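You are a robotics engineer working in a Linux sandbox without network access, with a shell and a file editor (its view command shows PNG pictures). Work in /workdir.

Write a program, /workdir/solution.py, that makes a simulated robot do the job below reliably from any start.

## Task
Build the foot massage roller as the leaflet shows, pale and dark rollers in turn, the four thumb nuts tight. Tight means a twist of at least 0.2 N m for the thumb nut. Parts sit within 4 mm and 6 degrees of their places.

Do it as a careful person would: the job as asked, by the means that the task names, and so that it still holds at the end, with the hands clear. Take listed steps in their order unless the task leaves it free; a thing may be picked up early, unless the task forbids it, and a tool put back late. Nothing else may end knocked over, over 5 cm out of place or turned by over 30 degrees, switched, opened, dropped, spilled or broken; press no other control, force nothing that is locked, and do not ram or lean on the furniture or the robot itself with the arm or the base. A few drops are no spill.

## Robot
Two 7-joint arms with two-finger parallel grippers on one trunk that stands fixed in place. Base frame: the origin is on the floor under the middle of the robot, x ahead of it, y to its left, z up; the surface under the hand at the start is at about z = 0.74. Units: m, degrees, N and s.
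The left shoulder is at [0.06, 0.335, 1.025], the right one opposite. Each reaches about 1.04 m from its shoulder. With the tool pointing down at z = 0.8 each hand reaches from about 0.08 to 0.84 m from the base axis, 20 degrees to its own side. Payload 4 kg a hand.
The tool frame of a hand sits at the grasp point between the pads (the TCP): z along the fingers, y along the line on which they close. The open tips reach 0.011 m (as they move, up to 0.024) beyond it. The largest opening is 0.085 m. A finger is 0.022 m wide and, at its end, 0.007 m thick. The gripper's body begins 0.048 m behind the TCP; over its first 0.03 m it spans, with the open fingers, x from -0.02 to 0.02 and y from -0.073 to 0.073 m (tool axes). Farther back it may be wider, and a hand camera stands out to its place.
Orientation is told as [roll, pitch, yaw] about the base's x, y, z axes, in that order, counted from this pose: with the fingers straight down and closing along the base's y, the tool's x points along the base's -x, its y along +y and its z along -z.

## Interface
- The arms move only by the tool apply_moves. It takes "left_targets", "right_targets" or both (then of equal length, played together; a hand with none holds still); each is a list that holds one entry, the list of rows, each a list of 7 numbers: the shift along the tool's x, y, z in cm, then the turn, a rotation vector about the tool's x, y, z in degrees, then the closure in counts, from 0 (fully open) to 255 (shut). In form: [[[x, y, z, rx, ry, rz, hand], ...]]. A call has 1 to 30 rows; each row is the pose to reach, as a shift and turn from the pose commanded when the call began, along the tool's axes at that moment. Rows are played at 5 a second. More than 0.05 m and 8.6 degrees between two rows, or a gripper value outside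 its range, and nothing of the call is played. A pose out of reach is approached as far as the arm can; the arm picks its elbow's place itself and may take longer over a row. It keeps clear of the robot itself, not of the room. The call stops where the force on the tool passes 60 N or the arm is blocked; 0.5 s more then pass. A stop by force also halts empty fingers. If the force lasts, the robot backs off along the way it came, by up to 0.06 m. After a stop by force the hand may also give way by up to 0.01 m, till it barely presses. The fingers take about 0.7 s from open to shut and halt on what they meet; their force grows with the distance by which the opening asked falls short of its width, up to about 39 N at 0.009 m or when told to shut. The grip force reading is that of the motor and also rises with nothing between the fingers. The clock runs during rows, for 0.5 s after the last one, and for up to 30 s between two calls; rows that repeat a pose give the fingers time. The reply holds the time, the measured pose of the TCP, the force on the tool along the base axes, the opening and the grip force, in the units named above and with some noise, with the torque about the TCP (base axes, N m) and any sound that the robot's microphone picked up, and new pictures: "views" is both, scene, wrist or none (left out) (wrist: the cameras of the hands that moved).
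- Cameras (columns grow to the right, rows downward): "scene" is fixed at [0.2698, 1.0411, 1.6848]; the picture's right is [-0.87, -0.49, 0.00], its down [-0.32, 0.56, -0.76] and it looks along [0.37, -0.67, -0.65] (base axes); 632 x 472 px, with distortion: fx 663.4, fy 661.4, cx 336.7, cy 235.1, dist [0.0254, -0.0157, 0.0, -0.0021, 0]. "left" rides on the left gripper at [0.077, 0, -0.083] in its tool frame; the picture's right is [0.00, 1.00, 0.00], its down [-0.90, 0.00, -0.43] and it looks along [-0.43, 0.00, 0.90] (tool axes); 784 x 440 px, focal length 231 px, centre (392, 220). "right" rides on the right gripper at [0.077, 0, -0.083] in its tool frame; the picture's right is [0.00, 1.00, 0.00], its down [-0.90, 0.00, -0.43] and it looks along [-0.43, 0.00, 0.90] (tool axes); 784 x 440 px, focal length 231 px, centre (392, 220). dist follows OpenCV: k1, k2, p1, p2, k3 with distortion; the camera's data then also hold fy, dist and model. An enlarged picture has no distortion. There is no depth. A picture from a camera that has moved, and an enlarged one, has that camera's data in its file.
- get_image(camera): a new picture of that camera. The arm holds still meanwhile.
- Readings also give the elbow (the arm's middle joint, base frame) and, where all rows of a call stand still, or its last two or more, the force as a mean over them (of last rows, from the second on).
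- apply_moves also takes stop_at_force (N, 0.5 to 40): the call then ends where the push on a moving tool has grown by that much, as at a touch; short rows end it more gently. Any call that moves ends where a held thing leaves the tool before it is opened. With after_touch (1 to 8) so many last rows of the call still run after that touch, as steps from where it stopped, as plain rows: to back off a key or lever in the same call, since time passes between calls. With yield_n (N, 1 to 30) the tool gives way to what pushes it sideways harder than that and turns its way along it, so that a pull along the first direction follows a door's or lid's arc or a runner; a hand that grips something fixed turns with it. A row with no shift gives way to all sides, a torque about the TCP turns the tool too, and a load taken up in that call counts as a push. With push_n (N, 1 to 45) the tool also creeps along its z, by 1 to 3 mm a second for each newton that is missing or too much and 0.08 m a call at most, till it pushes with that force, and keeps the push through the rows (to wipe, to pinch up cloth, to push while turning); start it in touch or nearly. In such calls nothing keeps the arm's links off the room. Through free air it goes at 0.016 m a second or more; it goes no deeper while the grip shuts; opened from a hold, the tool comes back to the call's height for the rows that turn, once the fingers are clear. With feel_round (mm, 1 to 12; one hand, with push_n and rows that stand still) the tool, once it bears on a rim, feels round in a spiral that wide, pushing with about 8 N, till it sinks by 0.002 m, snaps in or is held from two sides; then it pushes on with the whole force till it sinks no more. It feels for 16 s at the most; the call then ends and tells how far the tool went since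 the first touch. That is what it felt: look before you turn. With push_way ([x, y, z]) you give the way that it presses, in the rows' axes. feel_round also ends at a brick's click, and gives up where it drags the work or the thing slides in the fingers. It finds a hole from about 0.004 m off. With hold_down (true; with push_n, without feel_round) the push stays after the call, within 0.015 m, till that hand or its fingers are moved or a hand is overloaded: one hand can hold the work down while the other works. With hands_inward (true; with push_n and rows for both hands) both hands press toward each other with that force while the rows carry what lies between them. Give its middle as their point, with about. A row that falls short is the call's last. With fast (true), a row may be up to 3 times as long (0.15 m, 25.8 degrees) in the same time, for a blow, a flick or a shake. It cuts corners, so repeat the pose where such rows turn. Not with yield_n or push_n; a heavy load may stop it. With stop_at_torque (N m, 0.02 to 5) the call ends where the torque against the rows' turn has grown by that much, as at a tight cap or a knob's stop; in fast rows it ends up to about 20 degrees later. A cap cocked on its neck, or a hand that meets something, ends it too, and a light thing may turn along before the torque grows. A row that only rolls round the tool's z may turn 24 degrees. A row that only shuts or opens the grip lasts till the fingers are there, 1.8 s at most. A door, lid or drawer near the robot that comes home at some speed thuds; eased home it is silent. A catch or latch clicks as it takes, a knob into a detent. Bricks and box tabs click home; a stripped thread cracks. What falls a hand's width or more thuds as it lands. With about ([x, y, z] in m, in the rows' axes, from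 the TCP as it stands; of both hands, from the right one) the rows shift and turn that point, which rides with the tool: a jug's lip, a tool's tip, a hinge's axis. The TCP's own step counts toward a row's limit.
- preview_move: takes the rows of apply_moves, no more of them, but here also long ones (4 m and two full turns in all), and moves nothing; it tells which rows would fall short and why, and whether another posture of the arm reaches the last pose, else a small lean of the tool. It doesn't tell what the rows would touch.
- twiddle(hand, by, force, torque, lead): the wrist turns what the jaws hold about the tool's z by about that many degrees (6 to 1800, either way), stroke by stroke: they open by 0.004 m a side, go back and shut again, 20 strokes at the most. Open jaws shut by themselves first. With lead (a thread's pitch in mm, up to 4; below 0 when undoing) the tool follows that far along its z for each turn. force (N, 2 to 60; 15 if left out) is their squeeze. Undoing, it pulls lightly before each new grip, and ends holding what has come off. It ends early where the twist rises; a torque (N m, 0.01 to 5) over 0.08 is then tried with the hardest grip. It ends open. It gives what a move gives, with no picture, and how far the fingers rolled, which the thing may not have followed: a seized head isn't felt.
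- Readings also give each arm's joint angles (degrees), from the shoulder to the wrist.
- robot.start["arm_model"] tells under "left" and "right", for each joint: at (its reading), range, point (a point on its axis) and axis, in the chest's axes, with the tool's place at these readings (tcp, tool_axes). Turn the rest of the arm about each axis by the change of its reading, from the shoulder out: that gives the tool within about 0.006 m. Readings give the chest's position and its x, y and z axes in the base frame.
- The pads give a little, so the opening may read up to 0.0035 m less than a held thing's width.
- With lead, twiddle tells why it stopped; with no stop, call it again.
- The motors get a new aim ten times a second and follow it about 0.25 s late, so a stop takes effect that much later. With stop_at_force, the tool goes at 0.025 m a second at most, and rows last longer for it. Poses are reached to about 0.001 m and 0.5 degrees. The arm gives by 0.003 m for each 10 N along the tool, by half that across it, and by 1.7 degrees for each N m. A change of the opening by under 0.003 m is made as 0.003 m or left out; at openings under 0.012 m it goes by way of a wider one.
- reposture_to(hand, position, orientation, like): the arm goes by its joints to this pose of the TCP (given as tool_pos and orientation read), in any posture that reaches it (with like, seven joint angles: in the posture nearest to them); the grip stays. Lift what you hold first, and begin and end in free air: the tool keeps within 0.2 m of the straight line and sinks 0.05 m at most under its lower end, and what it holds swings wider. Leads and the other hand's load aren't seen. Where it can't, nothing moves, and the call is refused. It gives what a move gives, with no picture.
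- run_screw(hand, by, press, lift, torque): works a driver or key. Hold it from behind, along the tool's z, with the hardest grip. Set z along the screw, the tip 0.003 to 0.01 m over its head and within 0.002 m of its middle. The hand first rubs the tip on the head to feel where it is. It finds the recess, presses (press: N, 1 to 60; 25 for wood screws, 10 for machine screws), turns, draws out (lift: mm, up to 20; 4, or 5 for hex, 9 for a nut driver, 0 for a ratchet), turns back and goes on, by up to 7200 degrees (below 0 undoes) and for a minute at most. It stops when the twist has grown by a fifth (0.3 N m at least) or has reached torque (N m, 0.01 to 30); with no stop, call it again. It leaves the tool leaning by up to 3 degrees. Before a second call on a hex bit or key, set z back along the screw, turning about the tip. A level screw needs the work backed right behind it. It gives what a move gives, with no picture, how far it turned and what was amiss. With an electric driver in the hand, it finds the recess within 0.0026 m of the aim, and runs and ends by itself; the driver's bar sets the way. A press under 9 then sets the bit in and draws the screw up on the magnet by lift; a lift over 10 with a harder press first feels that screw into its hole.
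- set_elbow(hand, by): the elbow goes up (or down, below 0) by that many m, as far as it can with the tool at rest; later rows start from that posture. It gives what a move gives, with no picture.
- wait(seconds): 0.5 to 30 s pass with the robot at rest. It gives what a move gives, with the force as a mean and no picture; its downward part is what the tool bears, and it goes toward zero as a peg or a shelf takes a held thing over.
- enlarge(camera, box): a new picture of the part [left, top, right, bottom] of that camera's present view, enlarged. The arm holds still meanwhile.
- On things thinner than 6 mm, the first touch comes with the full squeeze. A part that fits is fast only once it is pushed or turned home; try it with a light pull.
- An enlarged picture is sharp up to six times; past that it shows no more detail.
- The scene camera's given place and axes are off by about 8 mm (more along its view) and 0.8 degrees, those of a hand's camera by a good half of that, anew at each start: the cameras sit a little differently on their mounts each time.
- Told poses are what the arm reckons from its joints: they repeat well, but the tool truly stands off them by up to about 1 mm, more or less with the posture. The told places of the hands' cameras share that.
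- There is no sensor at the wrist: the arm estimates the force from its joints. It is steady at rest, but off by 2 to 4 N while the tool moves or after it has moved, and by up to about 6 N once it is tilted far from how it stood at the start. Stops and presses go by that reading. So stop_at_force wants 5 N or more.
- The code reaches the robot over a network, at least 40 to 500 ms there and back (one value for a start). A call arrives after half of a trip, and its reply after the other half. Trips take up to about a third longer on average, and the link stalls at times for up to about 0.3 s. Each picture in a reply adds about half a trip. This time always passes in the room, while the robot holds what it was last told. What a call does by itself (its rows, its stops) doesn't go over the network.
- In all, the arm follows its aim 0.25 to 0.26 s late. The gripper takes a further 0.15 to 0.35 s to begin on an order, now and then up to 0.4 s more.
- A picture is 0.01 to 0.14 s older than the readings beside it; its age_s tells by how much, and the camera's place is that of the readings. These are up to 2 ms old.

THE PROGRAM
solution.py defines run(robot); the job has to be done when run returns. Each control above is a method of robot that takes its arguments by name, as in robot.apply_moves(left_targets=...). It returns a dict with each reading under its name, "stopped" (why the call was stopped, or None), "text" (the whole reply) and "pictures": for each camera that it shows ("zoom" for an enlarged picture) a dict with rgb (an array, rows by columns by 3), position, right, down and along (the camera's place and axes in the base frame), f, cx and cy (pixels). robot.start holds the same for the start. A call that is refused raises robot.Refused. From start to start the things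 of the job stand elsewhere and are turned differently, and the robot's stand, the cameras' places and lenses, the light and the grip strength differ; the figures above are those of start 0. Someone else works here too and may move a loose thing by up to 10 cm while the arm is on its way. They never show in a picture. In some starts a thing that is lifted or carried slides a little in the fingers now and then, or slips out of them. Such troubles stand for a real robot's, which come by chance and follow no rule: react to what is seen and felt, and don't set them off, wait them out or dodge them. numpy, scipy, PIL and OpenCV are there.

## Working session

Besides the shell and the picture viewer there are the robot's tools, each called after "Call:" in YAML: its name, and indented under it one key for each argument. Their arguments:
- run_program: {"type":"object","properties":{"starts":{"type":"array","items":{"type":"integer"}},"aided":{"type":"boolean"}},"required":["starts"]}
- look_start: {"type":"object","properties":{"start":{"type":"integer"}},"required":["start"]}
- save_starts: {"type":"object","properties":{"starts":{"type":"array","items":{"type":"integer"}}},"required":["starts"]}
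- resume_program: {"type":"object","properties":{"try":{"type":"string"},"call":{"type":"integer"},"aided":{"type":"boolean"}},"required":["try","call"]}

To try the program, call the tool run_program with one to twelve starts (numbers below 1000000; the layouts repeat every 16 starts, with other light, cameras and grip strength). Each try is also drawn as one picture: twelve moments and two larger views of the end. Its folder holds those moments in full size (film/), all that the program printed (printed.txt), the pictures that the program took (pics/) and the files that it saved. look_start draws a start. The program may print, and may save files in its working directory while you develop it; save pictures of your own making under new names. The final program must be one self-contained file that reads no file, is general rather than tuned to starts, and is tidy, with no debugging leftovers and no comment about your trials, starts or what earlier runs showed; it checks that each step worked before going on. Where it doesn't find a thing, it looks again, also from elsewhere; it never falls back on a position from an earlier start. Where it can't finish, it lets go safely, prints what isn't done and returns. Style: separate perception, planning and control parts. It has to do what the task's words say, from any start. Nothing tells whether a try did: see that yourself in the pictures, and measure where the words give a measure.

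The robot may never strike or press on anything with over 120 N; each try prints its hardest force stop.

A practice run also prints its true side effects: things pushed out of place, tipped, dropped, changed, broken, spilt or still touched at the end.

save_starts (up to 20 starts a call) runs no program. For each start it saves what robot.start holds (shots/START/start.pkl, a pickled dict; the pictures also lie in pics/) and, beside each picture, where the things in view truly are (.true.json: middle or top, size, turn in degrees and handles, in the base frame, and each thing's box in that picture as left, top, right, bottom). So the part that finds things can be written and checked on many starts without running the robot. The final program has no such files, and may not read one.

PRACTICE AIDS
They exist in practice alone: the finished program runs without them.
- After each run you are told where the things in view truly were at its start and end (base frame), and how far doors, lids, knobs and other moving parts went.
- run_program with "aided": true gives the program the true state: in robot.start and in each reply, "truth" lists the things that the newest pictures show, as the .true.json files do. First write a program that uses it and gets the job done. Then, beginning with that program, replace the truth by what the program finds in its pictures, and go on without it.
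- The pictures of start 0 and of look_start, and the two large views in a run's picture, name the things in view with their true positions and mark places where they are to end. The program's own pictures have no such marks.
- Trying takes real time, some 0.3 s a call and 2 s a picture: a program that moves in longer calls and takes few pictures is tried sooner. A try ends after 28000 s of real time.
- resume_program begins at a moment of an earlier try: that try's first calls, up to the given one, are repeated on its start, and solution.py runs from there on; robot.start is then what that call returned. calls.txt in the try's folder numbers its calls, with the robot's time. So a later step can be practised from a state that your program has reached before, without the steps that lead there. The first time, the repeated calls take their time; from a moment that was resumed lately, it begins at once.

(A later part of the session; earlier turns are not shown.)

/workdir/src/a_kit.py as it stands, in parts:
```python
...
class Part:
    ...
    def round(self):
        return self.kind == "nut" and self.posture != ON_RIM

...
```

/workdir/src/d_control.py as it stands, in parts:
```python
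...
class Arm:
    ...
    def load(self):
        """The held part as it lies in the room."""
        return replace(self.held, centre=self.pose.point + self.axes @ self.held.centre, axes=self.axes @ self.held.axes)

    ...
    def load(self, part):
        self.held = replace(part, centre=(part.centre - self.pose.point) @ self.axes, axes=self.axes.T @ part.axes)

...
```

Call:
run_program:
  starts: [168,169,170,171,172,173,174,175,176,177]
  aided: true

```text
start 168: the program ran to its end; ended at 683 s after 301 calls; force stops 0; side effects: fr roller3 on the floor; picture: runs/023_start168/film.png
truly, at the start (base frame, m): roller base middle [0.783, 0.033, 0.775], turned -90.0 degrees; notched bar middle [0.686, 0.224, 0.755], turned -4.0 degrees; top rail middle [0.713, 0.368, 0.746], turned 1.0 degrees; notched bar middle [0.708, 0.312, 0.755], turned -2.0 degrees; top rail middle [0.671, 0.461, 0.746], turned -17.0 degrees; ribbed roller middle [0.758, -0.177, 0.762], turned -83.0 degrees; studded roller middle [0.775, -0.326, 0.762], turned -83.0 degrees; ribbed roller middle [0.764, -0.227, 0.762], turned -83.0 degrees; studded roller middle [0.781, -0.376, 0.762], turned -83.0 degrees; ribbed roller middle [0.77, -0.277, 0.762], turned -83.0 degrees; thumb nut middle [0.599, 0.162, 0.747], turned 171.0 degrees; thumb nut middle [0.599, 0.07, 0.747], turned 147.0 degrees; thumb nut middle [0.625, -0.092, 0.747], turned 172.0 degrees; thumb nut middle [0.584, -0.037, 0.747], turned -161.0 degrees; roller rest middle [0.77, -0.277, 0.746], turned -83.0 degrees
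truly, at the end (base frame, m): roller base middle [0.659, 0.03, 0.775], turned -90.0 degrees; notched bar middle [0.718, 0.031, 0.773], turned -90.0 degrees; top rail middle [0.713, 0.368, 0.746], turned 1.0 degrees; notched bar middle [0.599, 0.03, 0.773], turned -90.0 degrees; top rail middle [0.671, 0.461, 0.746], turned -17.0 degrees; ribbed roller middle [0.658, 0.13, 0.782], turned -89.0 degrees; studded roller middle [0.66, 0.081, 0.782], turned -90.0 degrees; ribbed roller middle [0.658, 0.03, 0.782], turned -89.0 degrees; studded roller middle [0.8, -1.221, 0.015], turned 67.0 degrees; ribbed roller middle [0.659, -0.07, 0.782], turned -90.0 degrees; thumb nut middle [0.551, 0.16, 0.747], turned -160.0 degrees; thumb nut middle [0.55, 0.069, 0.747], turned 177.0 degrees; thumb nut middle [0.629, -0.15, 0.747], turned 171.0 degrees; thumb nut middle [0.548, -0.039, 0.747], turned 169.0 degrees; roller rest middle [0.77, -0.277, 0.746], turned -83.0 degrees
dark roller in notch 4: the dark part slipped out
dark roller in notch 4: no dark part is at hand
dark roller in notch 4: no dark part is at hand
dark roller in notch 4: the dark part cannot be taken where it lies
Not done: dark roller in notch 4, far rail, near rail, far left nut, near left nut, far right nut, near right nut.
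clock 683 calls 301 cpu 83

start 169: the program ran to its end; ended at 2263 s after 611 calls; force stops 0; side effects: none; picture: runs/023_start169/film.png
truly, at the start (base frame, m): roller base middle [0.747, 0.033, 0.775], turned -85.0 degrees; notched bar middle [0.718, 0.24, 0.755], turned -11.0 degrees; top rail middle [0.8, 0.39, 0.746], turned 1.0 degrees; notched bar middle [0.768, 0.325, 0.755], turned -4.0 degrees; top rail middle [0.776, 0.468, 0.746], turned 3.0 degrees; ribbed roller middle [0.746, -0.186, 0.762], turned -92.0 degrees; studded roller middle [0.742, -0.336, 0.762], turned -92.0 degrees; ribbed roller middle [0.745, -0.236, 0.762], turned -92.0 degrees; studded roller middle [0.74, -0.386, 0.762], turned -92.0 degrees; ribbed roller middle [0.743, -0.286, 0.762], turned -92.0 degrees; thumb nut middle [0.558, 0.041, 0.747], turned 173.0 degrees; thumb nut middle [0.588, 0.094, 0.747], turned 173.0 degrees; thumb nut middle [0.629, 0.02, 0.747], turned 168.0 degrees; thumb nut middle [0.629, -0.067, 0.747], turned 179.0 degrees; roller rest middle [0.743, -0.286, 0.746], turned -92.0 degrees
truly, at the end (base frame, m): roller base middle [0.659, 0.031, 0.775], turned -90.0 degrees; notched bar middle [0.719, 0.031, 0.773], turned -90.0 degrees; top rail middle [0.719, 0.03, 0.794], turned -90.0 degrees; notched bar middle [0.598, 0.03, 0.773], turned -90.0 degrees; top rail middle [0.599, 0.03, 0.794], turned -90.0 degrees; ribbed roller middle [0.659, 0.13, 0.782], turned -89.0 degrees; studded roller middle [0.659, 0.08, 0.782], turned -90.0 degrees; ribbed roller middle [0.659, 0.03, 0.782], turned -90.0 degrees; studded roller middle [0.658, -0.02, 0.782], turned -90.0 degrees; ribbed roller middle [0.658, -0.07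, 0.782], turned -90.0 degrees; thumb nut middle [0.599, -0.097, 0.807], turned -148.0 degrees; thumb nut middle [0.719, 0.159, 0.807], turned 81.0 degrees; thumb nut middle [0.599, 0.159, 0.807], turned 60.0 degrees; thumb nut middle [0.719, -0.097, 0.807], turned -161.0 degrees; roller rest middle [0.743, -0.286, 0.746], turned -92.0 degrees
far bar: the nut part is not where it was
The foot massage roller is built.
clock 2263 calls 611 cpu 49

start 170: the program ran to its end; ended at 3610 s after 813 calls; force stops 0; side effects: none; picture: runs/023_start170/film.png
truly, at the start (base frame, m): roller base middle [0.738, 0.033, 0.775], turned -82.0 degrees; notched bar middle [0.74, 0.247, 0.755], turned -11.0 degrees; top rail middle [0.722, 0.389, 0.746], turned 0.0 degrees; notched bar middle [0.719, 0.324, 0.755], turned 4.0 degrees; top rail middle [0.75, 0.459, 0.746], turned -13.0 degrees; ribbed roller middle [0.781, -0.17, 0.762], turned -93.0 degrees; studded roller middle [0.773, -0.32, 0.762], turned -93.0 degrees; ribbed roller middle [0.778, -0.22, 0.762], turned -93.0 degrees; studded roller middle [0.77, -0.37, 0.762], turned -93.0 degrees; ribbed roller middle [0.776, -0.27, 0.762], turned -93.0 degrees; thumb nut middle [0.575, 0.161, 0.747], turned 169.0 degrees; thumb nut middle [0.597, 0.063, 0.747], turned -175.0 degrees; thumb nut middle [0.6, 0.01, 0.747], turned -179.0 degrees; thumb nut middle [0.549, 0.044, 0.747], turned -175.0 degrees
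truly, at the end (base frame, m): roller base middle [0.66, 0.032, 0.775], turned -91.0 degrees; notched bar middle [0.72, 0.032, 0.773], turned -91.0 degrees; top rail middle [0.72, 0.03, 0.794], turned -91.0 degrees; notched bar middle [0.6, 0.032, 0.773], turned -91.0 degrees; top rail middle [0.599, 0.032, 0.794], turned -91.0 degrees; ribbed roller middle [0.661, 0.131, 0.782], turned -90.0 degrees; studded roller middle [0.661, 0.081, 0.782], turned -90.0 degrees; ribbed roller middle [0.659, 0.031, 0.782], turned -90.0 degrees; studded roller middle [0.659, -0.019, 0.782], turned -90.0 degrees; ribbed roller middle [0.659, -0.068, 0.782], turned -90.0 degrees; thumb nut middle [0.721, 0.159, 0.807], turned 76.0 degrees; thumb nut middle [0.601, 0.16, 0.807], turned 103.0 degrees; thumb nut middle [0.718, -0.097, 0.807], turned -144.0 degrees; thumb nut middle [0.598, -0.096, 0.807], turned -107.0 degrees; roller rest middle [0.776, -0.27, 0.746], turned -93.0 degrees
far left nut: the far left nut does not come tight
far left nut: the far left nut does not come tight
far left nut: the far left nut does not come tight
The foot massage roller is built.
clock 3610 calls 813 cpu 45

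start 171: the program ran to its end; ended at 377 s after 127 calls; force stops 0; side effects: none; picture: runs/023_start171/film.png
truly, at the start (base frame, m): roller base middle [0.78, 0.068, 0.775], turned -84.0 degrees; notched bar middle [0.741, 0.267, 0.755], turned 2.0 degrees; top rail middle [0.742, 0.38, 0.746], turned -2.0 degrees; notched bar middle [0.696, 0.316, 0.755], turned 0.0 degrees; top rail middle [0.805, 0.444, 0.746], turned -7.0 degrees; ribbed roller middle [0.714, -0.156, 0.762], turned -120.0 degrees; studded roller middle [0.64, -0.287, 0.762], turned -120.0 degrees; ribbed roller middle [0.69, -0.2, 0.762], turned -120.0 degrees; studded roller middle [0.616, -0.33, 0.762], turned -120.0 degrees; ribbed roller middle [0.665, -0.243, 0.762], turned -120.0 degrees; thumb nut middle [0.577, 0.164, 0.747], turned -158.0 degrees; thumb nut middle [0.607, 0.089, 0.747], turned -154.0 degrees; thumb nut middle [0.662, 0.048, 0.747], turned 176.0 degrees; thumb nut middle [0.579, 0.003, 0.747], turned 169.0 degrees; roller rest middle [0.665, -0.243, 0.746], turned -120.0 degrees
truly, at the end (base frame, m): roller base middle [0.78, 0.068, 0.775], turned -84.0 degrees; notched bar middle [0.741, 0.267, 0.755], turned 2.0 degrees; top rail middle [0.742, 0.38, 0.746], turned -2.0 degrees; notched bar middle [0.696, 0.316, 0.755], turned 0.0 degrees; top rail middle [0.805, 0.444, 0.746], turned -7.0 degrees; ribbed roller middle [0.714, -0.156, 0.762], turned -120.0 degrees; studded roller middle [0.64, -0.287, 0.762], turned -120.0 degrees; ribbed roller middle [0.69, -0.2, 0.762], turned -120.0 degrees; studded roller middle [0.616, -0.33, 0.762], turned -120.0 degrees; ribbed roller middle [0.665, -0.243, 0.762], turned -120.0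 degrees; thumb nut middle [0.561, -0.16, 0.747], turned -154.0 degrees; thumb nut middle [0.661, 0.05, 0.747], turned 175.0 degrees; thumb nut middle [0.571, -0.11, 0.747], turned 165.0 degrees; roller rest middle [0.665, -0.243, 0.746], turned -120.0 degrees
far bar: the nut part is not where it was
far bar: there is no free place on the table
far bar: there is no free place on the table
far bar: there is no free place on the table
Not done: far bar, near bar, pale roller in notch 1, pale roller in notch 3, pale roller in notch 5, dark roller in notch 2, dark roller in notch 4, far rail, near rail, far left nut, near left nut, far right nut, near right nut.
clock 377 calls 127 cpu 147

start 172: the program ran to its end; ended at 2927 s after 653 calls; force stops 0; side effects: none; picture: runs/023_start172/film.png
truly, at the start (base frame, m): roller base middle [0.758, 0.054, 0.775], turned -85.0 degrees; notched bar middle [0.778, 0.274, 0.755], turned -1.0 degrees; top rail middle [0.836, 0.384, 0.746], turned -3.0 degrees; notched bar middle [0.686, 0.325, 0.755], turned -1.0 degrees; top rail middle [0.715, 0.484, 0.746], turned -14.0 degrees; ribbed roller middle [0.717, -0.216, 0.762], turned -115.0 degrees; studded roller middle [0.653, -0.352, 0.762], turned -115.0 degrees; ribbed roller middle [0.696, -0.261, 0.762], turned -115.0 degrees; studded roller middle [0.632, -0.397, 0.762], turned -115.0 degrees; ribbed roller middle [0.675, -0.307, 0.762], turned -115.0 degrees; thumb nut middle [0.592, 0.13, 0.747], turned -162.0 degrees; thumb nut middle [0.569, 0.043, 0.747], turned -175.0 degrees; thumb nut middle [0.632, 0.018, 0.747], turned 174.0 degrees; thumb nut middle [0.572, -0.032, 0.747], turned 155.0 degrees; roller rest middle [0.675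, -0.307, 0.746], turned -115.0 degrees
truly, at the end (base frame, m): roller base middle [0.66, 0.033, 0.775], turned -91.0 degrees; notched bar middle [0.721, 0.032, 0.773], turned -91.0 degrees; top rail middle [0.72, 0.032, 0.794], turned -91.0 degrees; notched bar middle [0.601, 0.033, 0.773], turned -91.0 degrees; top rail middle [0.601, 0.033, 0.794], turned -91.0 degrees; ribbed roller middle [0.662, 0.132, 0.782], turned -90.0 degrees; studded roller middle [0.662, 0.082, 0.782], turned -91.0 degrees; ribbed roller middle [0.661, 0.033, 0.782], turned -91.0 degrees; studded roller middle [0.661, -0.017, 0.782], turned -91.0 degrees; ribbed roller middle [0.659, -0.067, 0.782], turned -90.0 degrees; thumb nut middle [0.722, 0.16, 0.807], turned 87.0 degrees; thumb nut middle [0.55, 0.039, 0.747], turned -145.0 degrees; thumb nut middle [0.55, -0.089, 0.747], turned 144.0 degrees; thumb nut middle [0.549, -0.03, 0.747], turned 125.0 degrees; roller rest middle [0.675, -0.307, 0.746], turned -115.0 degrees
far left nut: the far left nut does not come tight
far left nut: the far left nut does not come tight
far left nut: the far left nut does not come tight
far left nut: the far left nut does not come tight
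Not done: far left nut, near left nut, far right nut, near right nut.
clock 2927 calls 653 cpu 42

start 173: the program ran to its end; ended at 1914 s after 561 calls; force stops 0; side effects: none; picture: runs/023_start173/film.png
truly, at the start (base frame, m): roller base middle [0.76, 0.051, 0.775], turned -97.0 degrees; notched bar middle [0.725, 0.246, 0.755], turned 1.0 degrees; top rail middle [0.698, 0.383, 0.746], turned 0.0 degrees; notched bar middle [0.794, 0.325, 0.755], turned 2.0 degrees; top rail middle [0.67, 0.473, 0.746], turned 5.0 degrees; ribbed roller middle [0.686, -0.177, 0.762], turned -69.0 degrees; studded roller middle [0.739, -0.317, 0.762], turned -69.0 degrees; ribbed roller middle [0.704, -0.224, 0.762], turned -69.0 degrees; studded roller middle [0.757, -0.364, 0.762], turned -69.0 degrees; ribbed roller middle [0.722, -0.271, 0.762], turned -69.0 degrees; thumb nut middle [0.547, 0.097, 0.747], turned 152.0 degrees; thumb nut middle [0.607, 0.082, 0.747], turned -154.0 degrees; thumb nut middle [0.609, 0.031, 0.747], turned 169.0 degrees; thumb nut middle [0.616, -0.067, 0.747], turned 167.0 degrees
truly, at the end (base frame, m): roller base middle [0.659, 0.031, 0.775], turned -90.0 degrees; notched bar middle [0.72, 0.032, 0.773], turned -90.0 degrees; top rail middle [0.72, 0.031, 0.794], turned -90.0 degrees; notched bar middle [0.6, 0.032, 0.773], turned -90.0 degrees; top rail middle [0.6, 0.031, 0.794], turned -90.0 degrees; ribbed roller middle [0.661, 0.132, 0.782], turned -90.0 degrees; studded roller middle [0.661, 0.082, 0.782], turned -91.0 degrees; ribbed roller middle [0.66, 0.032, 0.782], turned -90.0 degrees; studded roller middle [0.66, -0.018, 0.782], turned -90.0 degrees; ribbed roller middle [0.66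, -0.068, 0.782], turned -90.0 degrees; thumb nut middle [0.72, 0.159, 0.807], turned 39.0 degrees; thumb nut middle [0.6, 0.16, 0.807], turned 90.0 degrees; thumb nut middle [0.599, -0.096, 0.807], turned -134.0 degrees; thumb nut middle [0.719, -0.097, 0.807], turned 171.0 degrees; roller rest middle [0.722, -0.271, 0.746], turned -69.0 degrees
far bar: the nut part is not where it was
The foot massage roller is built.
clock 1914 calls 561 cpu 47

start 174: the program ran to its end; ended at 3854 s after 863 calls; force stops 0; side effects: none; picture: runs/023_start174/film.png
truly, at the start (base frame, m): roller base middle [0.727, 0.048, 0.775], turned -89.0 degrees; notched bar middle [0.723, 0.232, 0.755], turned -4.0 degrees; top rail middle [0.713, 0.381, 0.746], turned 5.0 degrees; notched bar middle [0.752, 0.304, 0.755], turned 8.0 degrees; top rail middle [0.784, 0.449, 0.746], turned 3.0 degrees; ribbed roller middle [0.777, -0.202, 0.762], turned -122.0 degrees; studded roller middle [0.698, -0.329, 0.762], turned -122.0 degrees; ribbed roller middle [0.751, -0.244, 0.762], turned -122.0 degrees; studded roller middle [0.671, -0.371, 0.762], turned -122.0 degrees; ribbed roller middle [0.724, -0.287, 0.762], turned -122.0 degrees; thumb nut middle [0.582, 0.148, 0.747], turned 156.0 degrees; thumb nut middle [0.583, 0.089, 0.747], turned -167.0 degrees; thumb nut middle [0.592, 0.041, 0.747], turned 161.0 degrees; thumb nut middle [0.611, -0.071, 0.747], turned 156.0 degrees; roller rest middle [0.724, -0.287, 0.746], turned -122.0 degrees
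truly, at the end (base frame, m): roller base middle [0.661, 0.032, 0.775], turned -90.0 degrees; notched bar middle [0.722, 0.032, 0.773], turned -90.0 degrees; top rail middle [0.721, 0.03, 0.794], turned -91.0 degrees; notched bar middle [0.602, 0.031, 0.773], turned -90.0 degrees; top rail middle [0.602, 0.031, 0.794], turned -90.0 degrees; ribbed roller middle [0.663, 0.131, 0.782], turned -90.0 degrees; studded roller middle [0.663, 0.082, 0.782], turned -90.0 degrees; ribbed roller middle [0.662, 0.031, 0.782], turned -90.0 degrees; studded roller middle [0.662, -0.018, 0.782], turned -90.0 degrees; ribbed roller middle [0.661, -0.068, 0.782], turned -89.0 degrees; thumb nut middle [0.722, 0.159, 0.807], turned 64.0 degrees; thumb nut middle [0.602, 0.16, 0.807], turned 106.0 degrees; thumb nut middle [0.6, -0.096, 0.807], turned -40.0 degrees; thumb nut middle [0.72, -0.097, 0.807], turned -176.0 degrees; roller rest middle [0.724, -0.287, 0.746], turned -122.0 degrees
far bar: the nut part slipped out
far bar: the nut part slipped out
far rail: the rail part slipped out
far left nut: the far left nut does not come tight
far left nut: the far left nut does not come tight
The foot massage roller is built.
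clock 3853 calls 863 cpu 55

start 175: the program ran to its end; ended at 1985 s after 633 calls; force stops 0; side effects: none; picture: runs/023_start175/film.png
truly, at the start (base frame, m): roller base middle [0.798, 0.05, 0.775], turned -84.0 degrees; notched bar middle [0.753, 0.267, 0.755], turned 4.0 degrees; top rail middle [0.736, 0.384, 0.746], turned -2.0 degrees; notched bar middle [0.73, 0.336, 0.755], turned 0.0 degrees; top rail middle [0.683, 0.456, 0.746], turned -12.0 degrees; ribbed roller middle [0.603, -0.171, 0.762], turned -60.0 degrees; studded roller middle [0.679, -0.3, 0.762], turned -60.0 degrees; ribbed roller middle [0.628, -0.214, 0.762], turned -60.0 degrees; studded roller middle [0.704, -0.343, 0.762], turned -60.0 degrees; ribbed roller middle [0.654, -0.257, 0.762], turned -60.0 degrees; thumb nut middle [0.611, 0.198, 0.747], turned 147.0 degrees; thumb nut middle [0.671, 0.08, 0.747], turned 174.0 degrees; thumb nut middle [0.603, 0.004, 0.747], turned -164.0 degrees; thumb nut middle [0.646, -0.066, 0.747], turned 158.0 degrees; roller rest middle [0.654, -0.257, 0.746], turned -60.0 degrees
truly, at the end (base frame, m): roller base middle [0.652, 0.049, 0.775], turned -90.0 degrees; notched bar middle [0.712, 0.049, 0.773], turned -90.0 degrees; top rail middle [0.712, 0.048, 0.794], turned -90.0 degrees; notched bar middle [0.592, 0.05, 0.773], turned -90.0 degrees; top rail middle [0.591, 0.049, 0.794], turned -90.0 degrees; ribbed roller middle [0.652, 0.15, 0.782], turned -90.0 degrees; studded roller middle [0.653, 0.099, 0.782], turned -90.0 degrees; ribbed roller middle [0.652, 0.05, 0.782], turned -90.0 degrees; studded roller middle [0.652, 0.0, 0.782], turned 90.0 degrees; ribbed roller middle [0.651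, -0.05, 0.782], turned -90.0 degrees; thumb nut middle [0.712, 0.177, 0.807], turned 92.0 degrees; thumb nut middle [0.592, 0.177, 0.807], turned 89.0 degrees; thumb nut middle [0.711, -0.079, 0.807], turned 158.0 degrees; roller rest middle [0.654, -0.257, 0.746], turned -60.0 degrees
near bar: the bar part slipped out
near bar: the bar part slipped out
dark roller in notch 2: the dark part slipped out
dark roller in notch 4: the dark part slipped out
The foot massage roller is built.
clock 1984 calls 633 cpu 50

start 176: the program ran to its end; ended at 2299 s after 629 calls; force stops 0; side effects: none; picture: runs/023_start176/film.png
truly, at the start (base frame, m): roller base middle [0.767, 0.057, 0.775], turned -82.0 degrees; notched bar middle [0.675, 0.272, 0.755], turned -2.0 degrees; top rail middle [0.735, 0.387, 0.746], turned 1.0 degrees; notched bar middle [0.678, 0.333, 0.755], turned -1.0 degrees; top rail middle [0.72, 0.475, 0.746], turned -10.0 degrees; ribbed roller middle [0.714, -0.171, 0.762], turned -68.0 degrees; studded roller middle [0.771, -0.31, 0.762], turned -68.0 degrees; ribbed roller middle [0.733, -0.217, 0.762], turned -68.0 degrees; studded roller middle [0.789, -0.356, 0.762], turned -68.0 degrees; ribbed roller middle [0.752, -0.264, 0.762], turned -68.0 degrees; thumb nut middle [0.594, 0.151, 0.747], turned -168.0 degrees; thumb nut middle [0.632, 0.067, 0.747], turned 177.0 degrees; thumb nut middle [0.604, 0.01, 0.747], turned -162.0 degrees; thumb nut middle [0.545, 0.075, 0.747], turned -159.0 degrees; roller rest middle [0.752, -0.264, 0.746], turned -68.0 degrees
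truly, at the end (base frame, m): roller base middle [0.649, 0.05, 0.775], turned -90.0 degrees; notched bar middle [0.708, 0.051, 0.773], turned -90.0 degrees; top rail middle [0.709, 0.05, 0.794], turned -90.0 degrees; top rail middle [0.588, 0.05, 0.794], turned -90.0 degrees; ribbed roller middle [0.649, 0.151, 0.782], turned -90.0 degrees; studded roller middle [0.649, 0.101, 0.782], turned -91.0 degrees; ribbed roller middle [0.649, 0.051, 0.782], turned -90.0 degrees; thumb nut middle [0.708, 0.178, 0.807], turned 100.0 degrees; thumb nut middle [0.588, 0.178, 0.807], turned 90.0 degrees
The foot massage roller is built.
clock 2298 calls 629 cpu 43

start 177: the program ran to its end; ended at 1862 s after 584 calls; force stops 0; side effects: none; picture: runs/023_start177/film.png
truly, at the start (base frame, m): roller base middle [0.77, 0.065, 0.775], turned -100.0 degrees; notched bar middle [0.73, 0.262, 0.755], turned 1.0 degrees; top rail middle [0.767, 0.387, 0.746], turned 0.0 degrees; notched bar middle [0.773, 0.32, 0.755], turned 3.0 degrees; top rail middle [0.693, 0.471, 0.746], turned 2.0 degrees; ribbed roller middle [0.633, -0.151, 0.762], turned -65.0 degrees; studded roller middle [0.695, -0.287, 0.762], turned -65.0 degrees; ribbed roller middle [0.653, -0.196, 0.762], turned -65.0 degrees; studded roller middle [0.716, -0.332, 0.762], turned -65.0 degrees; ribbed roller middle [0.674, -0.242, 0.762], turned -65.0 degrees; thumb nut middle [0.605, 0.198, 0.747], turned 163.0 degrees; thumb nut middle [0.611, 0.126, 0.747], turned -179.0 degrees; thumb nut middle [0.591, 0.064, 0.747], turned 148.0 degrees; thumb nut middle [0.586, -0.04, 0.747], turned 176.0 degrees; roller rest middle [0.674, -0.242, 0.746], turned -65.0 degrees
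truly, at the end (base frame, m): roller base middle [0.639, 0.068, 0.775], turned -90.0 degrees; notched bar middle [0.699, 0.068, 0.773], turned -90.0 degrees; top rail middle [0.7, 0.068, 0.794], turned -90.0 degrees; notched bar middle [0.579, 0.068, 0.773], turned -90.0 degrees; top rail middle [0.579, 0.068, 0.794], turned -90.0 degrees; ribbed roller middle [0.64, 0.169, 0.782], turned -90.0 degrees; studded roller middle [0.64, 0.118, 0.782], turned -91.0 degrees; ribbed roller middle [0.638, 0.068, 0.782], turned -89.0 degrees; studded roller middle [0.64, 0.018, 0.782], turned -90.0 degrees; ribbed roller middle [0.639, -0.032, 0.782], turned -90.0 degrees; thumb nut middle [0.579, 0.196, 0.807], turned 136.0 degrees; thumb nut middle [0.699, 0.196, 0.807], turned 139.0 degrees; thumb nut middle [0.699, -0.06, 0.807], turned 137.0 degrees; thumb nut middle [0.579, -0.06, 0.807], turned 179.0 degrees; roller rest middle [0.674, -0.242, 0.746], turned -65.0 degrees
dark roller in notch 4: the dark part slipped out
The foot massage roller is built.
clock 1862 calls 584 cpu 45
```

```bash
cd /workdir; for s in 169 170 172 173 174 175 176 177; do echo "== $s"; awk '/ fill .*nut/{printf "\n%s %s: ",$4,$5} /twiddle/{s=($0~/twist at/)?"T":"-"; match($0,/rolled: [0-9]+/); printf "%s%s/", s, substr($0,RSTART+8,RLENGTH-8)} / wring /{printf "%s ",$4; g=$NF} END{print "grip",g}' runs/023_start$s/log.txt; done
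```

```text
== 169

far left: -820/-0.05 -780/-0.06 -662/0.12 -780/0.09 -601/0.05 T381/0.04 T746/0.03 
near left: -840/-0.07 -810/-0.04 T630/0.07 T104/0.07 
far right: -950/-0.12 -920/-0.14 T258/0.10 T212/0.01 
near right: -970/-0.12 -940/-0.10 T448/-0.02 T279/0.03 grip 25.2
== 170

far left: -810/-0.04 -780/-0.11 -780/0.03 -547/-0.03 -397/0.07 -488/0.06 T310/0.05 
far left: -431/0.02 -401/0.10 -780/0.07 -530/0.10 T412/0.08 -600/0.10 -780/0.10 
far left: T236/0.09 -780/0.09 -780/0.10 -560/0.07 -780/0.04 -780/-0.01 -780/0.05 
far left: -688/0.07 -780/0.06 T478/0.09 T658/0.07 
near left: -840/-0.06 -810/-0.04 T525/0.02 T515/-0.07 
far right: -950/0.14 -920/0.11 T418/0.19 T381/0.12 
near right: -970/0.11 -940/0.15 T241/0.22 grip 28.5
== 172

far left: -810/0.03 -780/0.02 T614/0.07 -780/0.11 -780/0.13 -534/0.07 -600/0.11 
far left: -450/0.11 T274/0.08 -488/0.08 T265/0.10 -321/0.15 -371/0.13 T101/0.10 
far left: T278/0.08 -309/0.10 -421/0.09 T309/0.10 -523/0.11 -402/0.12 -522/0.16 
far left: -630/0.20 -647/0.18 -591/0.09 -601/0.17 -601/0.19 -780/0.13 -780/0.14 grip 27.3
== 173

far left: -810/-0.08 -780/-0.08 T535/0.07 T88/0.01 
near left: -840/-0.11 -810/-0.11 T522/0.08 T159/0.01 
far right: -950/0.00 -920/-0.04 T263/0.09 T269/0.15 
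near right: -970/0.04 -940/-0.01 T227/0.17 -468/0.17 T408/0.15 T366/0.22 grip 26.2
== 174

far left: -810/-0.01 -780/-0.11 -566/0.02 T37/0.05 -601/-0.00 T21/0.02 -780/0.05 
far left: T508/0.04 -668/0.08 -488/-0.02 -489/0.01 -489/-0.01 T454/-0.00 -600/0.07 
far left: -519/0.10 -309/0.09 -308/0.08 -310/0.07 -488/0.06 T275/0.13 T73/0.04 
near left: -840/-0.04 -810/-0.09 -518/0.04 T159/0.01 T339/0.11 
far right: -950/-0.12 -920/-0.14 T329/0.02 T270/-0.04 
near right: -970/-0.18 -940/-0.13 T251/0.02 -649/-0.02 T289/-0.04 T441/-0.05 grip 29.0
== 175

far left: -820/0.05 -780/-0.01 -566/0.21 T2/0.14 
near left: -840/-0.08 -810/0.01 T463/0.06 T2/0.12 
far right: -950/0.06 -920/-0.02 T239/0.15 -629/0.21 
near right: -970/0.01 -940/-0.06 T232/0.16 T22/0.19 grip 30.2
== 176

far left: -820/0.05 -780/-0.00 -566/0.10 -489/0.16 T480/0.18 -397/0.18 T299/0.23 
near left: -840/0.07 -810/0.04 T462/0.07 T104/0.10 
far right: -950/-0.15 -920/-0.13 T238/0.01 -681/0.01 -674/0.07 T572/0.06 T231/0.11 
near right: -970/-0.06 -940/-0.04 T397/0.07 T49/0.09 grip 28.1
== 177

far left: -820/-0.02 -780/-0.00 -565/0.19 T21/0.06 T254/0.22 
near left: -840/0.01 -810/0.04 -574/0.24 T206/0.27 
far right: -950/-0.17 -920/-0.08 T239/0.03 T22/-0.00 
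near right: -970/-0.12 -940/-0.08 T220/0.03 T2/-0.04 grip 31.6
```

```bash
cd /workdir && grep -v settle runs/023_start171/log.txt | cut -c1-140 | sed -n '14,70p' | grep -v "review\|pick nut ok"; echo; grep -v settle runs/023_start168/log.txt | cut -c1-150 | sed -n '/fill dark roller in notch 4/,$p' | grep -v review | head -50
```

```text
#28 t66   discover pale ok [ 689.2 -199.5  762. ] tilt 0.0 sup 0.76 moved [ 0.1 -0.2  0. ] px 0.4 err[-0.8  0.5  0. ] dyaw 0.5 truetilt 0
#28 t66   discover pale ok [ 714.  -155.7  763.8] tilt 0.6 sup 0.88 moved [-1.2  2.1  1.8] px 2.5 err[-0.   0.3  1.8] dyaw 0.9 truetilt 0
#28 t66   discover pale ok [ 714.1 -155.6  762. ] tilt 0.0 sup 0.77 moved [0.1 0.2 0. ] px 0.1 err[0.1 0.4 0. ] dyaw 0.7 truetilt 0
#28 t66   discover dark ok [ 615.4 -330.4  763.1] tilt 0.0 sup 0.75 moved [-1.7 -8.   1.1] px 6.4 err[-0.6 -0.4  1.1] dyaw 0.4 truetilt 0
#28 t66   discover dark ok [ 615.1 -330.9  762. ] tilt 0.0 sup 0.69 moved [ 0.  -0.6  0. ] px 0.7 err[-0.9 -0.9  0. ] dyaw 0.1 truetilt 0
#28 t66   discover dark ok [ 640.5 -286.   763.5] tilt 2.1 sup 0.83 moved [-0.2  1.   1.5] px 1.5 err[0.5 1.  1.5] dyaw 0.8 truetilt 0
#28 t66   discover dark ok [ 640.8 -285.6  762. ] tilt 0.0 sup 0.84 moved [0.1 0.6 0. ] px 0.8 err[0.8 1.4 0. ] dyaw 1.4 truetilt 0
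#28 t66   discover nut ok [606.7  89.  746.1] tilt 1.7 sup 0.98 moved [-0.5 -0.3 -0.9] px 0.4 err[-0.3 -0.  -0.9] dyaw 0.0 truetilt 0
#28 t66   discover nut ok [607.1  89.3 747. ] tilt 0.0 sup 0.96 moved [ 0.5  0.3 -0. ] px 0.4 err[ 0.1  0.3 -0. ] dyaw 0.0 truetilt 0
#28 t66   discover nut ok [579.1   3.2 747. ] tilt 0.5 sup 1.00 moved [-0. -0.  0.] px 0.0 err[0.1 0.2 0. ] dyaw 0.0 truetilt 0
#28 t66   discover nut ok [579.2   3.2 747. ] tilt 0.0 sup 1.00 moved [0. 0. 0.] px 0.0 err[0.2 0.2 0. ] dyaw 0.0 truetilt 0
#28 t66   discover nut ok [575.7 163.9 743.7] tilt 0.9 sup 0.92 moved [-1.5 -0.2 -3.3] px 0.1 err[-1.3 -0.1 -3.3] dyaw 0.0 truetilt 0
#28 t66   discover nut ok [577.2 164.1 747. ] tilt 0.0 sup 1.00 moved [ 1.5  0.2 -0. ] px 1.2 err[ 0.2  0.1 -0. ] dyaw 0.0 truetilt 0
#28 t66   discover nut ok [661.4  48.  745.8] tilt 0.5 sup 0.99 moved [-0.1  0.2 -1.2] px 0.2 err[-0.6  0.  -1.2] dyaw 0.0 truetilt 0
#28 t66   discover nut ok [661.5  47.8 747. ] tilt 0.0 sup 0.96 moved [ 0.1 -0.2 -0. ] px 0.2 err[-0.5 -0.2 -0. ] dyaw 0.0 truetilt 0
#28 t66 pick nut[577.2 164.1 747. ] 0 Grasp(side=1, yaw=np.float64(120.0), pitch=0.0, shift=0.0, spare=0.014)
#31 t98     apply_m {'stop_at_force': 12} z 0.7673 F [-0.8, -0.2, 0.2] gap 0.0396 
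#32 t99 put_down left  
#34 t102   check_load nut ok [561.  250.3 759.2] tilt 0.2 sup 0.91 moved [0.  0.1 0.4] px 0.5 err[ 0.  -0.7  0.2] dyaw 0.0 truetilt 0
#35 t103     apply_m {'stop_at_force': 9} z 0.7674 F [-1.3, 2.8, 1.5] gap 0.0257 
#36 t105 pick nut[579.2   3.2 747. ] 0 Grasp(side=-1, yaw=np.float64(-120.0), pitch=0.0, shift=0.0, spare=0.014)
#40 t114   pick nut FAIL [578.6   3.6 747. ] tilt 0.0 sup 0.00 moved [0. 0. 0.] px 0.0 err[12.6 81.6  0. ] dyaw 0.0 truetilt 0
#40 t114 recover the nut part is not where it was
#46 t127    posture 0 -> 2 [578.6   3.6 747. ] 0 err[12.6 81.6  0. ] dyaw 0.0 truetilt 0
#46 t127   discover nut ok [565.4 -78.  745.3] tilt 1.9 sup 0.97 moved [-0.3 -0.5 -1.7] px 0.5 err[-0.6 -0.  -1.7] dyaw 0.0 truetilt 0
#46 t127   discover nut ok [565.8 -77.5 747. ] tilt 0.0 sup 0.96 moved [ 0.3  0.5 -0. ] px 0.5 err[-0.2  0.5 -0. ] dyaw 0.0 truetilt 0
#46 t127 pick nut[565.8 -77.5 747. ] -0 Grasp(side=-1, yaw=np.float64(-120.0), pitch=0.0, shift=0.0, spare=0.014)
#50 t141     apply_m {'stop_at_force': 12} z 0.7666 F [0.7, 0.3, 1.0] gap 0.0396 
#54 t145 put_down right  
#56 t147   check_load nut ok [ 569.1 -109.2  758.4] tilt 0.5 sup 0.91 moved [ 0.1  0.1 -0.1] px 0.2 err[ 0.1  0.8 -0.6] dyaw 0.0 truetilt 1
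#57 t149     apply_m {'stop_at_force': 9} z 0.7663 F [0.4, 0.7, 2.9] gap 0.0252 
#58 t151 pick nut[606.8  88.2 747. ] -0 Grasp(side=1, yaw=np.float64(120.0), pitch=0.0, shift=0.0, spare=0.014)
#63 t162     apply_m {'stop_at_force': 12} z 0.7667 F [-1.4, 1.9, 0.7] gap 0.0401 
#67 t166 put_down left  
#69 t169   check_load nut ok [ 560.7 -160.2  774.6] tilt 0.3 sup 0.94 moved [-0.1 -0.1  0.3] px 0.5 err[-0.3 -0.2  0.6] dyaw 0.0 truetilt 0
#70 t172     apply_m {'stop_at_force': 9} z 0.7676 F [-0.5, 2.2, 1.4] gap 0.0259 
#71 t173 pick nut[660.8  47.2 747. ] 0 Grasp(side=1, yaw=np.float64(120.0), pitch=0.0, shift=0.0, spare=0.014)
#75 t182     apply_m {'stop_at_force': 12} z 0.7667 F [-2.4, 1.4, -1.2] gap 0.0396 

#209 t434 fill dark roller in notch 4
#211 t437   inspect base ok [660.4  30.1 750. ] tilt 0.0 sup 0.99 moved [-0.1 -0.3  0. ] px 0.2 err[1.4 0.1 0. ] dyaw -0.3 truetilt 0
#211 t437   seated bar ok [719.8  29.9 773. ] tilt 0.2 sup 0.90 moved [-0.1 -0.6  0. ] px 1.2 err[ 1.8 -1.1  0. ] dyaw -0.4 truetilt 0
#211 t437   seated bar ok [600.4  29.9 772.3] tilt 0.3 sup 0.73 moved [ 0.5 -0.  -0.7] px 0.2 err[ 1.4 -0.1 -0.7] dyaw -0.2 truetilt 0
#211 t437 pick dark[ 782.7 -378.2  762. ] 7 Grasp(side=-1, yaw=np.float64(-173.25209192506185), pitch=25.0, shift=0.0, spare=0.014)
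#212 t440   pick dark ok [ 782.  -376.8  762. ] tilt 0.0 sup 0.73 moved [-0.5  1.4  0. ] px 1.6 err[ 1.  -0.8  0. ] dyaw -0.5 truetilt 0
#213 t442   pick dark ok [ 782.1 -376.8  762. ] tilt 0.0 sup 0.81 moved [0.1 0.  0. ] px 0.3 err[ 1.1 -0.8  0. ] dyaw -0.7 truetilt 0
#214 t445     apply_m {'stop_at_force': 12} z 0.7821 F [-0.5, 0.9, -1.3] gap 0.0425 
#214 t445   pick dark ok [ 782.1 -376.9  762. ] tilt 0.0 sup 0.80 moved [-0.  -0.2  0. ] px 0.1 err[ 1.1 -0.9  0. ] dyaw -0.6 truetilt 0
#218 t449   pick dark ok [ 781.9 -377.5  762. ] tilt 0.0 sup 0.75 moved [-0.2 -0.5  0. ] px 1.7 err[ 0.9 -0.5  0. ] dyaw 0.1 truetilt 0
#219 t451     apply_m {} z 0.8631 F [-0.5, 0.7, -1.7] gap 0.0 stopped in row 5 (right hand): the held thing left the tool;
#219 t451 recover the dark part slipped out
#224 t459 survey
#234 t482   find_base base ok [660.6  29.7 750. ] tilt 0.0 sup 0.98 moved [ 0.4  0.2 -0. ] px 0.4 err[ 1.6 -0.3  0. ] dyaw -0.2 truetilt 0
#244 t515   find_base base ok [660.3  30.2 750. ] tilt 0.0 sup 0.87 moved [-0.4 -0.3 -0. ] px 0.5 err[1.3 0.2 0. ] dyaw -0.2 truetilt 0
#254 t544   find_base base ok [660.9  29.7 750. ] tilt 0.0 sup 0.89 moved [ 0.4  0.7 -0. ] px 0.5 err[ 1.9 -0.3  0. ] dyaw -0.3 truetilt 0
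#254 t544 fill dark roller in notch 4
#256 t554   inspect base ok [660.7  29.8 750. ] tilt 0.0 sup 0.99 moved [-0.1 -0.2 -0. ] px 0.3 err[ 1.7 -0.2  0. ] dyaw -0.3 truetilt 0
#256 t554   seated bar ok [719.8  29.5 773.3] tilt 0.0 sup 0.91 moved [-0.1 -0.9  0.3] px 1.1 err[ 1.8 -1.5  0.3] dyaw -0.4 truetilt 0
#256 t554   seated bar ok [600.6  29.7 772.4] tilt 0.3 sup 0.74 moved [ 0.5 -0.1 -0.6] px 0.1 err[ 1.6 -0.3 -0.6] dyaw -0.3 truetilt 0
#256 t554 recover no dark part is at hand
#256 t554 survey
#266 t580   find_base base ok [660.4  29.6 750. ] tilt 0.0 sup 0.98 moved [ 0.2 -0.3 -0. ] px 0.2 err[ 1.4 -0.4  0. ] dyaw -0.2 truetilt 0
#266 t580   discover dark ok [ 973.7 -116.6  770.7] tilt 3.0 sup 0.49 moved [-0.1  6.7  8.7] px 7.1 err[ 313.7 -197.6  -11.3] dyaw 65.1 truetilt 0
#276 t612   find_base base ok [660.3  29.9 750. ] tilt 0.0 sup 1.00 moved [-0.3 -0.2 -0. ] px 0.3 err[ 1.3 -0.1  0. ] dyaw -0.2 truetilt 0
#286 t641   find_base base ok [661.   29.7 750. ] tilt 0.0 sup 0.84 moved [ 0.2  0.7 -0. ] px 0.3 err[ 2.  -0.3  0. ] dyaw -0.4 truetilt 0
#286 t641 fill dark roller in notch 4
#288 t650   inspect base ok [660.4  29.4 750. ] tilt 0.0 sup 0.99 moved [ 0.3 -0.6  0. ] px 0.6 err[ 1.4 -0.6  0. ] dyaw -0.4 truetilt 0
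#288 t650   seated bar ok [719.8  29.2 772.9] tilt 0.1 sup 0.87 moved [-0.2 -0.6 -0.1] px 1.0 err[ 1.8 -1.8 -0.1] dyaw -0.4 truetilt 0
#288 t650   seated bar ok [600.4  29.2 772.2] tilt 0.1 sup 0.74 moved [ 0.6 -0.  -0.8] px 0.2 err[ 1.4 -0.8 -0.8] dyaw -0.3 truetilt 0
#288 t650 recover no dark part is at hand
#288 t650 survey
#298 t672   find_base base ok [660.2  29.3 750. ] tilt 0.0 sup 0.99 moved [ 0.1 -0.2 -0. ] px 0.3 err[ 1.2 -0.7  0. ] dyaw -0.1 truetilt 0
#298 t672   discover dark ok [ 976.4 -116.2  768.1] tilt 5.2 sup 0.46 moved [2.6 4.2 6.1] px 9.5 err[ 316.4 -197.2  -13.9] dyaw 67.9 truetilt 0
#298 t672 fill dark roller in notch 4
#300 t680   inspect base ok [660.6  29.2 750. ] tilt 0.0 sup 0.99 moved [ 0.1  0.4 -0. ] px 0.2 err[ 1.6 -0.8  0. ] dyaw -0.4 truetilt 0
#300 t680   seated bar ok [719.6  29.1 773.4] tilt 0.0 sup 0.89 moved [-0.4 -1.   0.4] px 1.0 err[ 1.6 -1.9  0.4] dyaw -0.4 truetilt 0
#300 t680   seated bar ok [600.5  29.2 772.7] tilt 0.1 sup 0.75 moved [ 0.3 -0.2 -0.3] px 0.2 err[ 1.5 -0.8 -0.3] dyaw -0.3 truetilt 0
```

```bash
cd /workdir && python3 - <<'EOF'
import pickle,collections,glob,re,numpy as np
C=collections.Counter()
for run in ['runs/023_start172']:
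    R=[r for r in pickle.load(open(run+'/rec.pkl','rb')) if not isinstance(r[2],str)]
    k=0
    for n,r in enumerate(R):
        if r[0]=='twiddle':
            k+=1
            if k<=9:
                ex=[l for l in r[2]['text'].split('\n') if not l.startswith(('left_','right_','chest','clock'))]
                print(n,round(r[2]['clock']-R[n-1][2]['clock']),r[2]['left_orientation'][2],ex)
                print('    ',[R[n+i][2]['left_torque'][2] for i in range(0,12)],[round(R[n+i][2]['left_finger_gap']*1000,1) for i in range(2,11)])
EOF
grep -h wring runs/023_start17[3457]/log.txt | cut -c1-120 | awk 'NR<=12 || NR>60' | head -40
```

```text
289 62 -1.0 ['fingers rolled: 810.0', 'strokes: 6']
     [0.01, 0.11, 0.13, 0.08, 0.03, 0.04, 0.03, 0.01, 0.05, 0.0, -0.01, 0.03] [25.2, 25.2, 25.2, 25.2, 25.2, 25.2, 25.2, 25.2, 25.2]
301 60 -2.8 ['fingers rolled: 780.0', 'strokes: 5']
     [0.02, 0.09, -0.03, 0.02, 0.09, 0.02, 0.03, -0.11, -0.01, 0.08, 0.01, 0.07] [25.2, 25.2, 25.2, 25.2, 25.2, 25.2, 25.2, 25.2, 25.2]
313 67 163.0 ['fingers rolled: 614.0', 'strokes: 6', 'stopped: the twist at the wrist rose to the torque asked for']
     [-0.03, -0.15, 0.03, 0.09, -0.01, -0.07, 0.06, 0.22, 0.13, 0.1, 0.01, -0.07] [26.0, 26.0, 25.5, 25.5, 25.2, 25.2, 25.5, 26.0, 26.0]
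325 71 -1.6 ['fingers rolled: 780.0', 'strokes: 5']
     [-0.07, 0.0, 0.02, 0.27, 0.0, 0.06, 0.06, -0.11, 0.37, 0.09, 0.12, 0.0] [25.5, 26.0, 26.0, 26.0, 25.5, 25.2, 25.2, 25.5, 25.5]
337 70 -0.4 ['fingers rolled: 780.0', 'strokes: 5']
     [-0.09, 0.05, 0.11, 0.19, 0.32, 0.17, -0.06, 0.08, 0.06, 0.14, 0.12, -0.07] [25.5, 25.5, 26.0, 26.0, 26.0, 25.5, 25.2, 25.2, 25.5]
349 60 64.7 ['fingers rolled: 534.0', 'strokes: 5']
     [-0.02, -0.06, -0.07, 0.19, 0.22, 0.1, 0.0, 0.06, -0.14, 0.1, 0.05, -0.11] [25.2, 25.5, 25.5, 26.0, 26.0, 25.5, 25.5, 25.2, 25.2]
361 66 -1.7 ['fingers rolled: 600.0', 'strokes: 6']
     [0.08, -0.02, -0.01, 0.3, 0.3, 0.12, 0.03, 0.06, -0.06, 0.03, 0.1, -0.04] [25.2, 25.2, 25.5, 26.0, 26.0, 26.0, 25.5, 25.2, 25.2]
382 60 -0.9 ['fingers rolled: 450.0', 'strokes: 7']
     [0.02, -0.09, -0.09, 0.2, 0.27, 0.11, 0.08, 0.18, 0.02, -0.09, 0.14, 0.05] [25.2, 25.2, 25.5, 25.5, 26.0, 26.0, 25.5, 25.5, 25.2]
394 58 142.3 ['fingers rolled: 274.0', 'strokes: 7', 'stopped: the twist at the wrist rose to the torque asked for']
     [0.07, -0.01, -0.16, 0.12, 0.14, 0.17, 0.12, 0.07, 0.0, -0.05, 0.06, -0.02] [25.2, 25.2, 25.5, 25.5, 26.0, 26.0, 26.0, 25.5, 25.2]
#278 t566    wring -0.08 [0.12, -0.07, -0.15, -0.16, -0.14, -0.07, -0.01, -0.02, 0.0, 0.04] grip 26.2
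#290 t643    wring -0.08 [-0.09, -0.11, -0.05, -0.09, -0.1, -0.12, -0.06, -0.04, -0.09, -0.1] grip 26.0
#302 t721    wring 0.07 [-0.1, 0.09, 0.13, 0.13, 0.12, 0.05, 0.03, 0.06, -0.03, -0.1] grip 26.3
#314 t769    wring 0.01 [-0.12, -0.09, 0.09, 0.1, 0.08, 0.08, -0.05, 0.03, -0.17, -0.14] grip 26.3
#351 t892    wring -0.11 [-0.13, -0.03, -0.22, -0.12, -0.16, -0.1, 0.01, -0.15, -0.11, -0.11] grip 26.3
#363 t970    wring -0.11 [-0.13, -0.13, -0.14, -0.08, -0.11, -0.04, -0.07, -0.2, -0.08, -0.09] grip 26.1
#375 t1040    wring 0.08 [-0.09, 0.0, -0.03, 0.09, 0.2, 0.15, 0.04, 0.07, 0.11, -0.09] grip 26.1
#387 t1103    wring 0.01 [-0.16, -0.06, -0.17, -0.04, 0.0, 0.21, 0.02, 0.12, 0.03, -0.08] grip 26.2
#425 t1224    wring 0.00 [0.07, -0.05, 0.01, 0.0, 0.06, 0.06, 0.07, -0.05, -0.08, 0.08] grip 26.4
#438 t1308    wring -0.04 [0.04, 0.07, -0.07, -0.2, -0.06, -0.17, 0.11, 0.12, -0.1, -0.1] grip 26.0
#450 t1361    wring 0.09 [0.05, 0.02, -0.06, -0.06, -0.11, 0.22, 0.27, 0.27, 0.14, 0.02] grip 26.0
#462 t1428    wring 0.15 [0.14, 0.06, 0.17, 0.1, 0.2, -0.02, 0.1, 0.43, 0.12, -0.03] grip 26.5
#476 t1317    wring 0.06 [0.0, -0.05, 0.07, -0.07, 0.06, -0.03, 0.08, 0.24, 0.17, 0.01] grip 30.3
#488 t1345    wring 0.12 [-0.09, 0.13, 0.18, -0.05, 0.16, 0.08, 0.25, 0.16, 0.03, -0.11] grip 30.1
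#518 t1462    wring 0.06 [-0.03, -0.02, 0.0, 0.1, 0.13, 0.05, -0.02, 0.1, 0.13, 0.11] grip 30.4
#531 t1549    wring -0.02 [-0.21, 0.01, -0.09, -0.02, -0.01, -0.01, -0.04, -0.07, 0.05, 0.04] grip 30.2
#543 t1595    wring 0.15 [0.02, 0.3, 0.16, 0.16, 0.19, 0.14, 0.03, -0.01, 0.25, -0.01] grip 30.2
#555 t1688    wring 0.21 [0.03, 0.14, 0.33, 0.32, 0.4, 0.28, 0.15, 0.06, 0.04, -0.02] grip 30.3
#592 t1816    wring 0.01 [0.11, 0.1, -0.04, 0.03, -0.05, -0.02, 0.07, 0.05, -0.06, -0.06] grip 30.3
#605 t1902    wring -0.06 [0.01, 0.04, -0.03, -0.03, -0.09, -0.09, -0.15, -0.15, 0.0, 0.03] grip 30.2
#617 t1947    wring 0.16 [0.04, 0.36, 0.08, 0.16, -0.01, -0.11, 0.14, 0.29, 0.36, 0.11] grip 30.3
#629 t1976    wring 0.19 [0.13, 0.35, 0.2, 0.21, 0.12, -0.02, 0.15, 0.18, 0.31, 0.06] grip 30.2
#328 t714    wring -0.02 [0.02, 0.04, 0.0, 0.0, -0.07, -0.05, 0.0, -0.03, -0.05, -0.05] grip 31.3
#340 t790    wring -0.00 [-0.05, -0.03, 0.0, -0.03, -0.03, 0.08, 0.06, -0.02, -0.05, -0.03] grip 31.5
#352 t871    wring 0.19 [0.01, 0.12, 0.24, 0.12, -0.03, 0.19, 0.33, 0.32, 0.25, 0.08] grip 31.3
#364 t899    wring 0.06 [0.07, 0.17, 0.01, 0.05, 0.01, -0.14, 0.16, 0.15, 0.06, -0.16] grip 31.4
#376 t963    wring 0.22 [0.15, 0.43, 0.24, 0.2, 0.07, 0.12, 0.13, 0.27, 0.33, 0.04] grip 31.2
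#408 t1071    wring 0.01 [-0.07, -0.06, 0.0, 0.03, 0.02, -0.02, 0.01, 0.07, 0.05, 0.07] grip 31.3
#420 t1149    wring 0.04 [-0.06, 0.07, 0.14, 0.07, 0.0, -0.04, 0.06, 0.02, 0.03, 0.03] grip 31.1
#432 t1241    wring 0.24 [-0.06, 0.14, 0.17, 0.23, 0.13, 0.19, 0.27, 0.36, 0.42, 0.09] grip 31.2
#444 t1301    wring 0.27 [0.06, 0.31, 0.31, 0.31, 0.23, 0.16, 0.11, 0.26, 0.49, 0.17] grip 31.3
#472 t1413    wring -0.17 [-0.19, -0.13, -0.22, -0.18, -0.19, -0.15, -0.12, -0.17, -0.22, -0.06] grip 31.2
#485 t1498    wring -0.08 [-0.02, -0.19, 0.05, -0.34, -0.13, -0.01, 0.06, -0.04, 0.0, 0.04] grip 31.2
#497 t1542    wring 0.03 [-0.12, 0.03, 0.08, 0.04, 0.13, -0.05, -0.08, -0.02, 0.08, -0.16] grip 31.4
#509 t1571    wring -0.00 [-0.18, 0.17, 0.05, -0.03, -0.09, 0.12, -0.17, 0.04, -0.1, -0.26] grip 31.2
#543 t1687    wring -0.12 [0.0, -0.18, -0.13, -0.02, -0.28, -0.03, -0.11, -0.02, -0.22, -0.17] grip 31.2
#556 t1773    wring -0.08 [-0.06, 0.2, -0.11, -0.01, -0.1, -0.33, -0.03, -0.18, -0.05, -0.04] grip 31.0
#568 t1826    wring 0.03 [-0.19, -0.01, -0.06, -0.23, 0.18, 0.21, 0.15, 0.09, -0.08, -0.07] grip 31.2
#580 t1854    wring -0.04 [-0.27, -0.11, -0.11, -0.09, -0.06, 0.13, -0.22, 0.04, 0.07, -0.03] grip 31.6
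```

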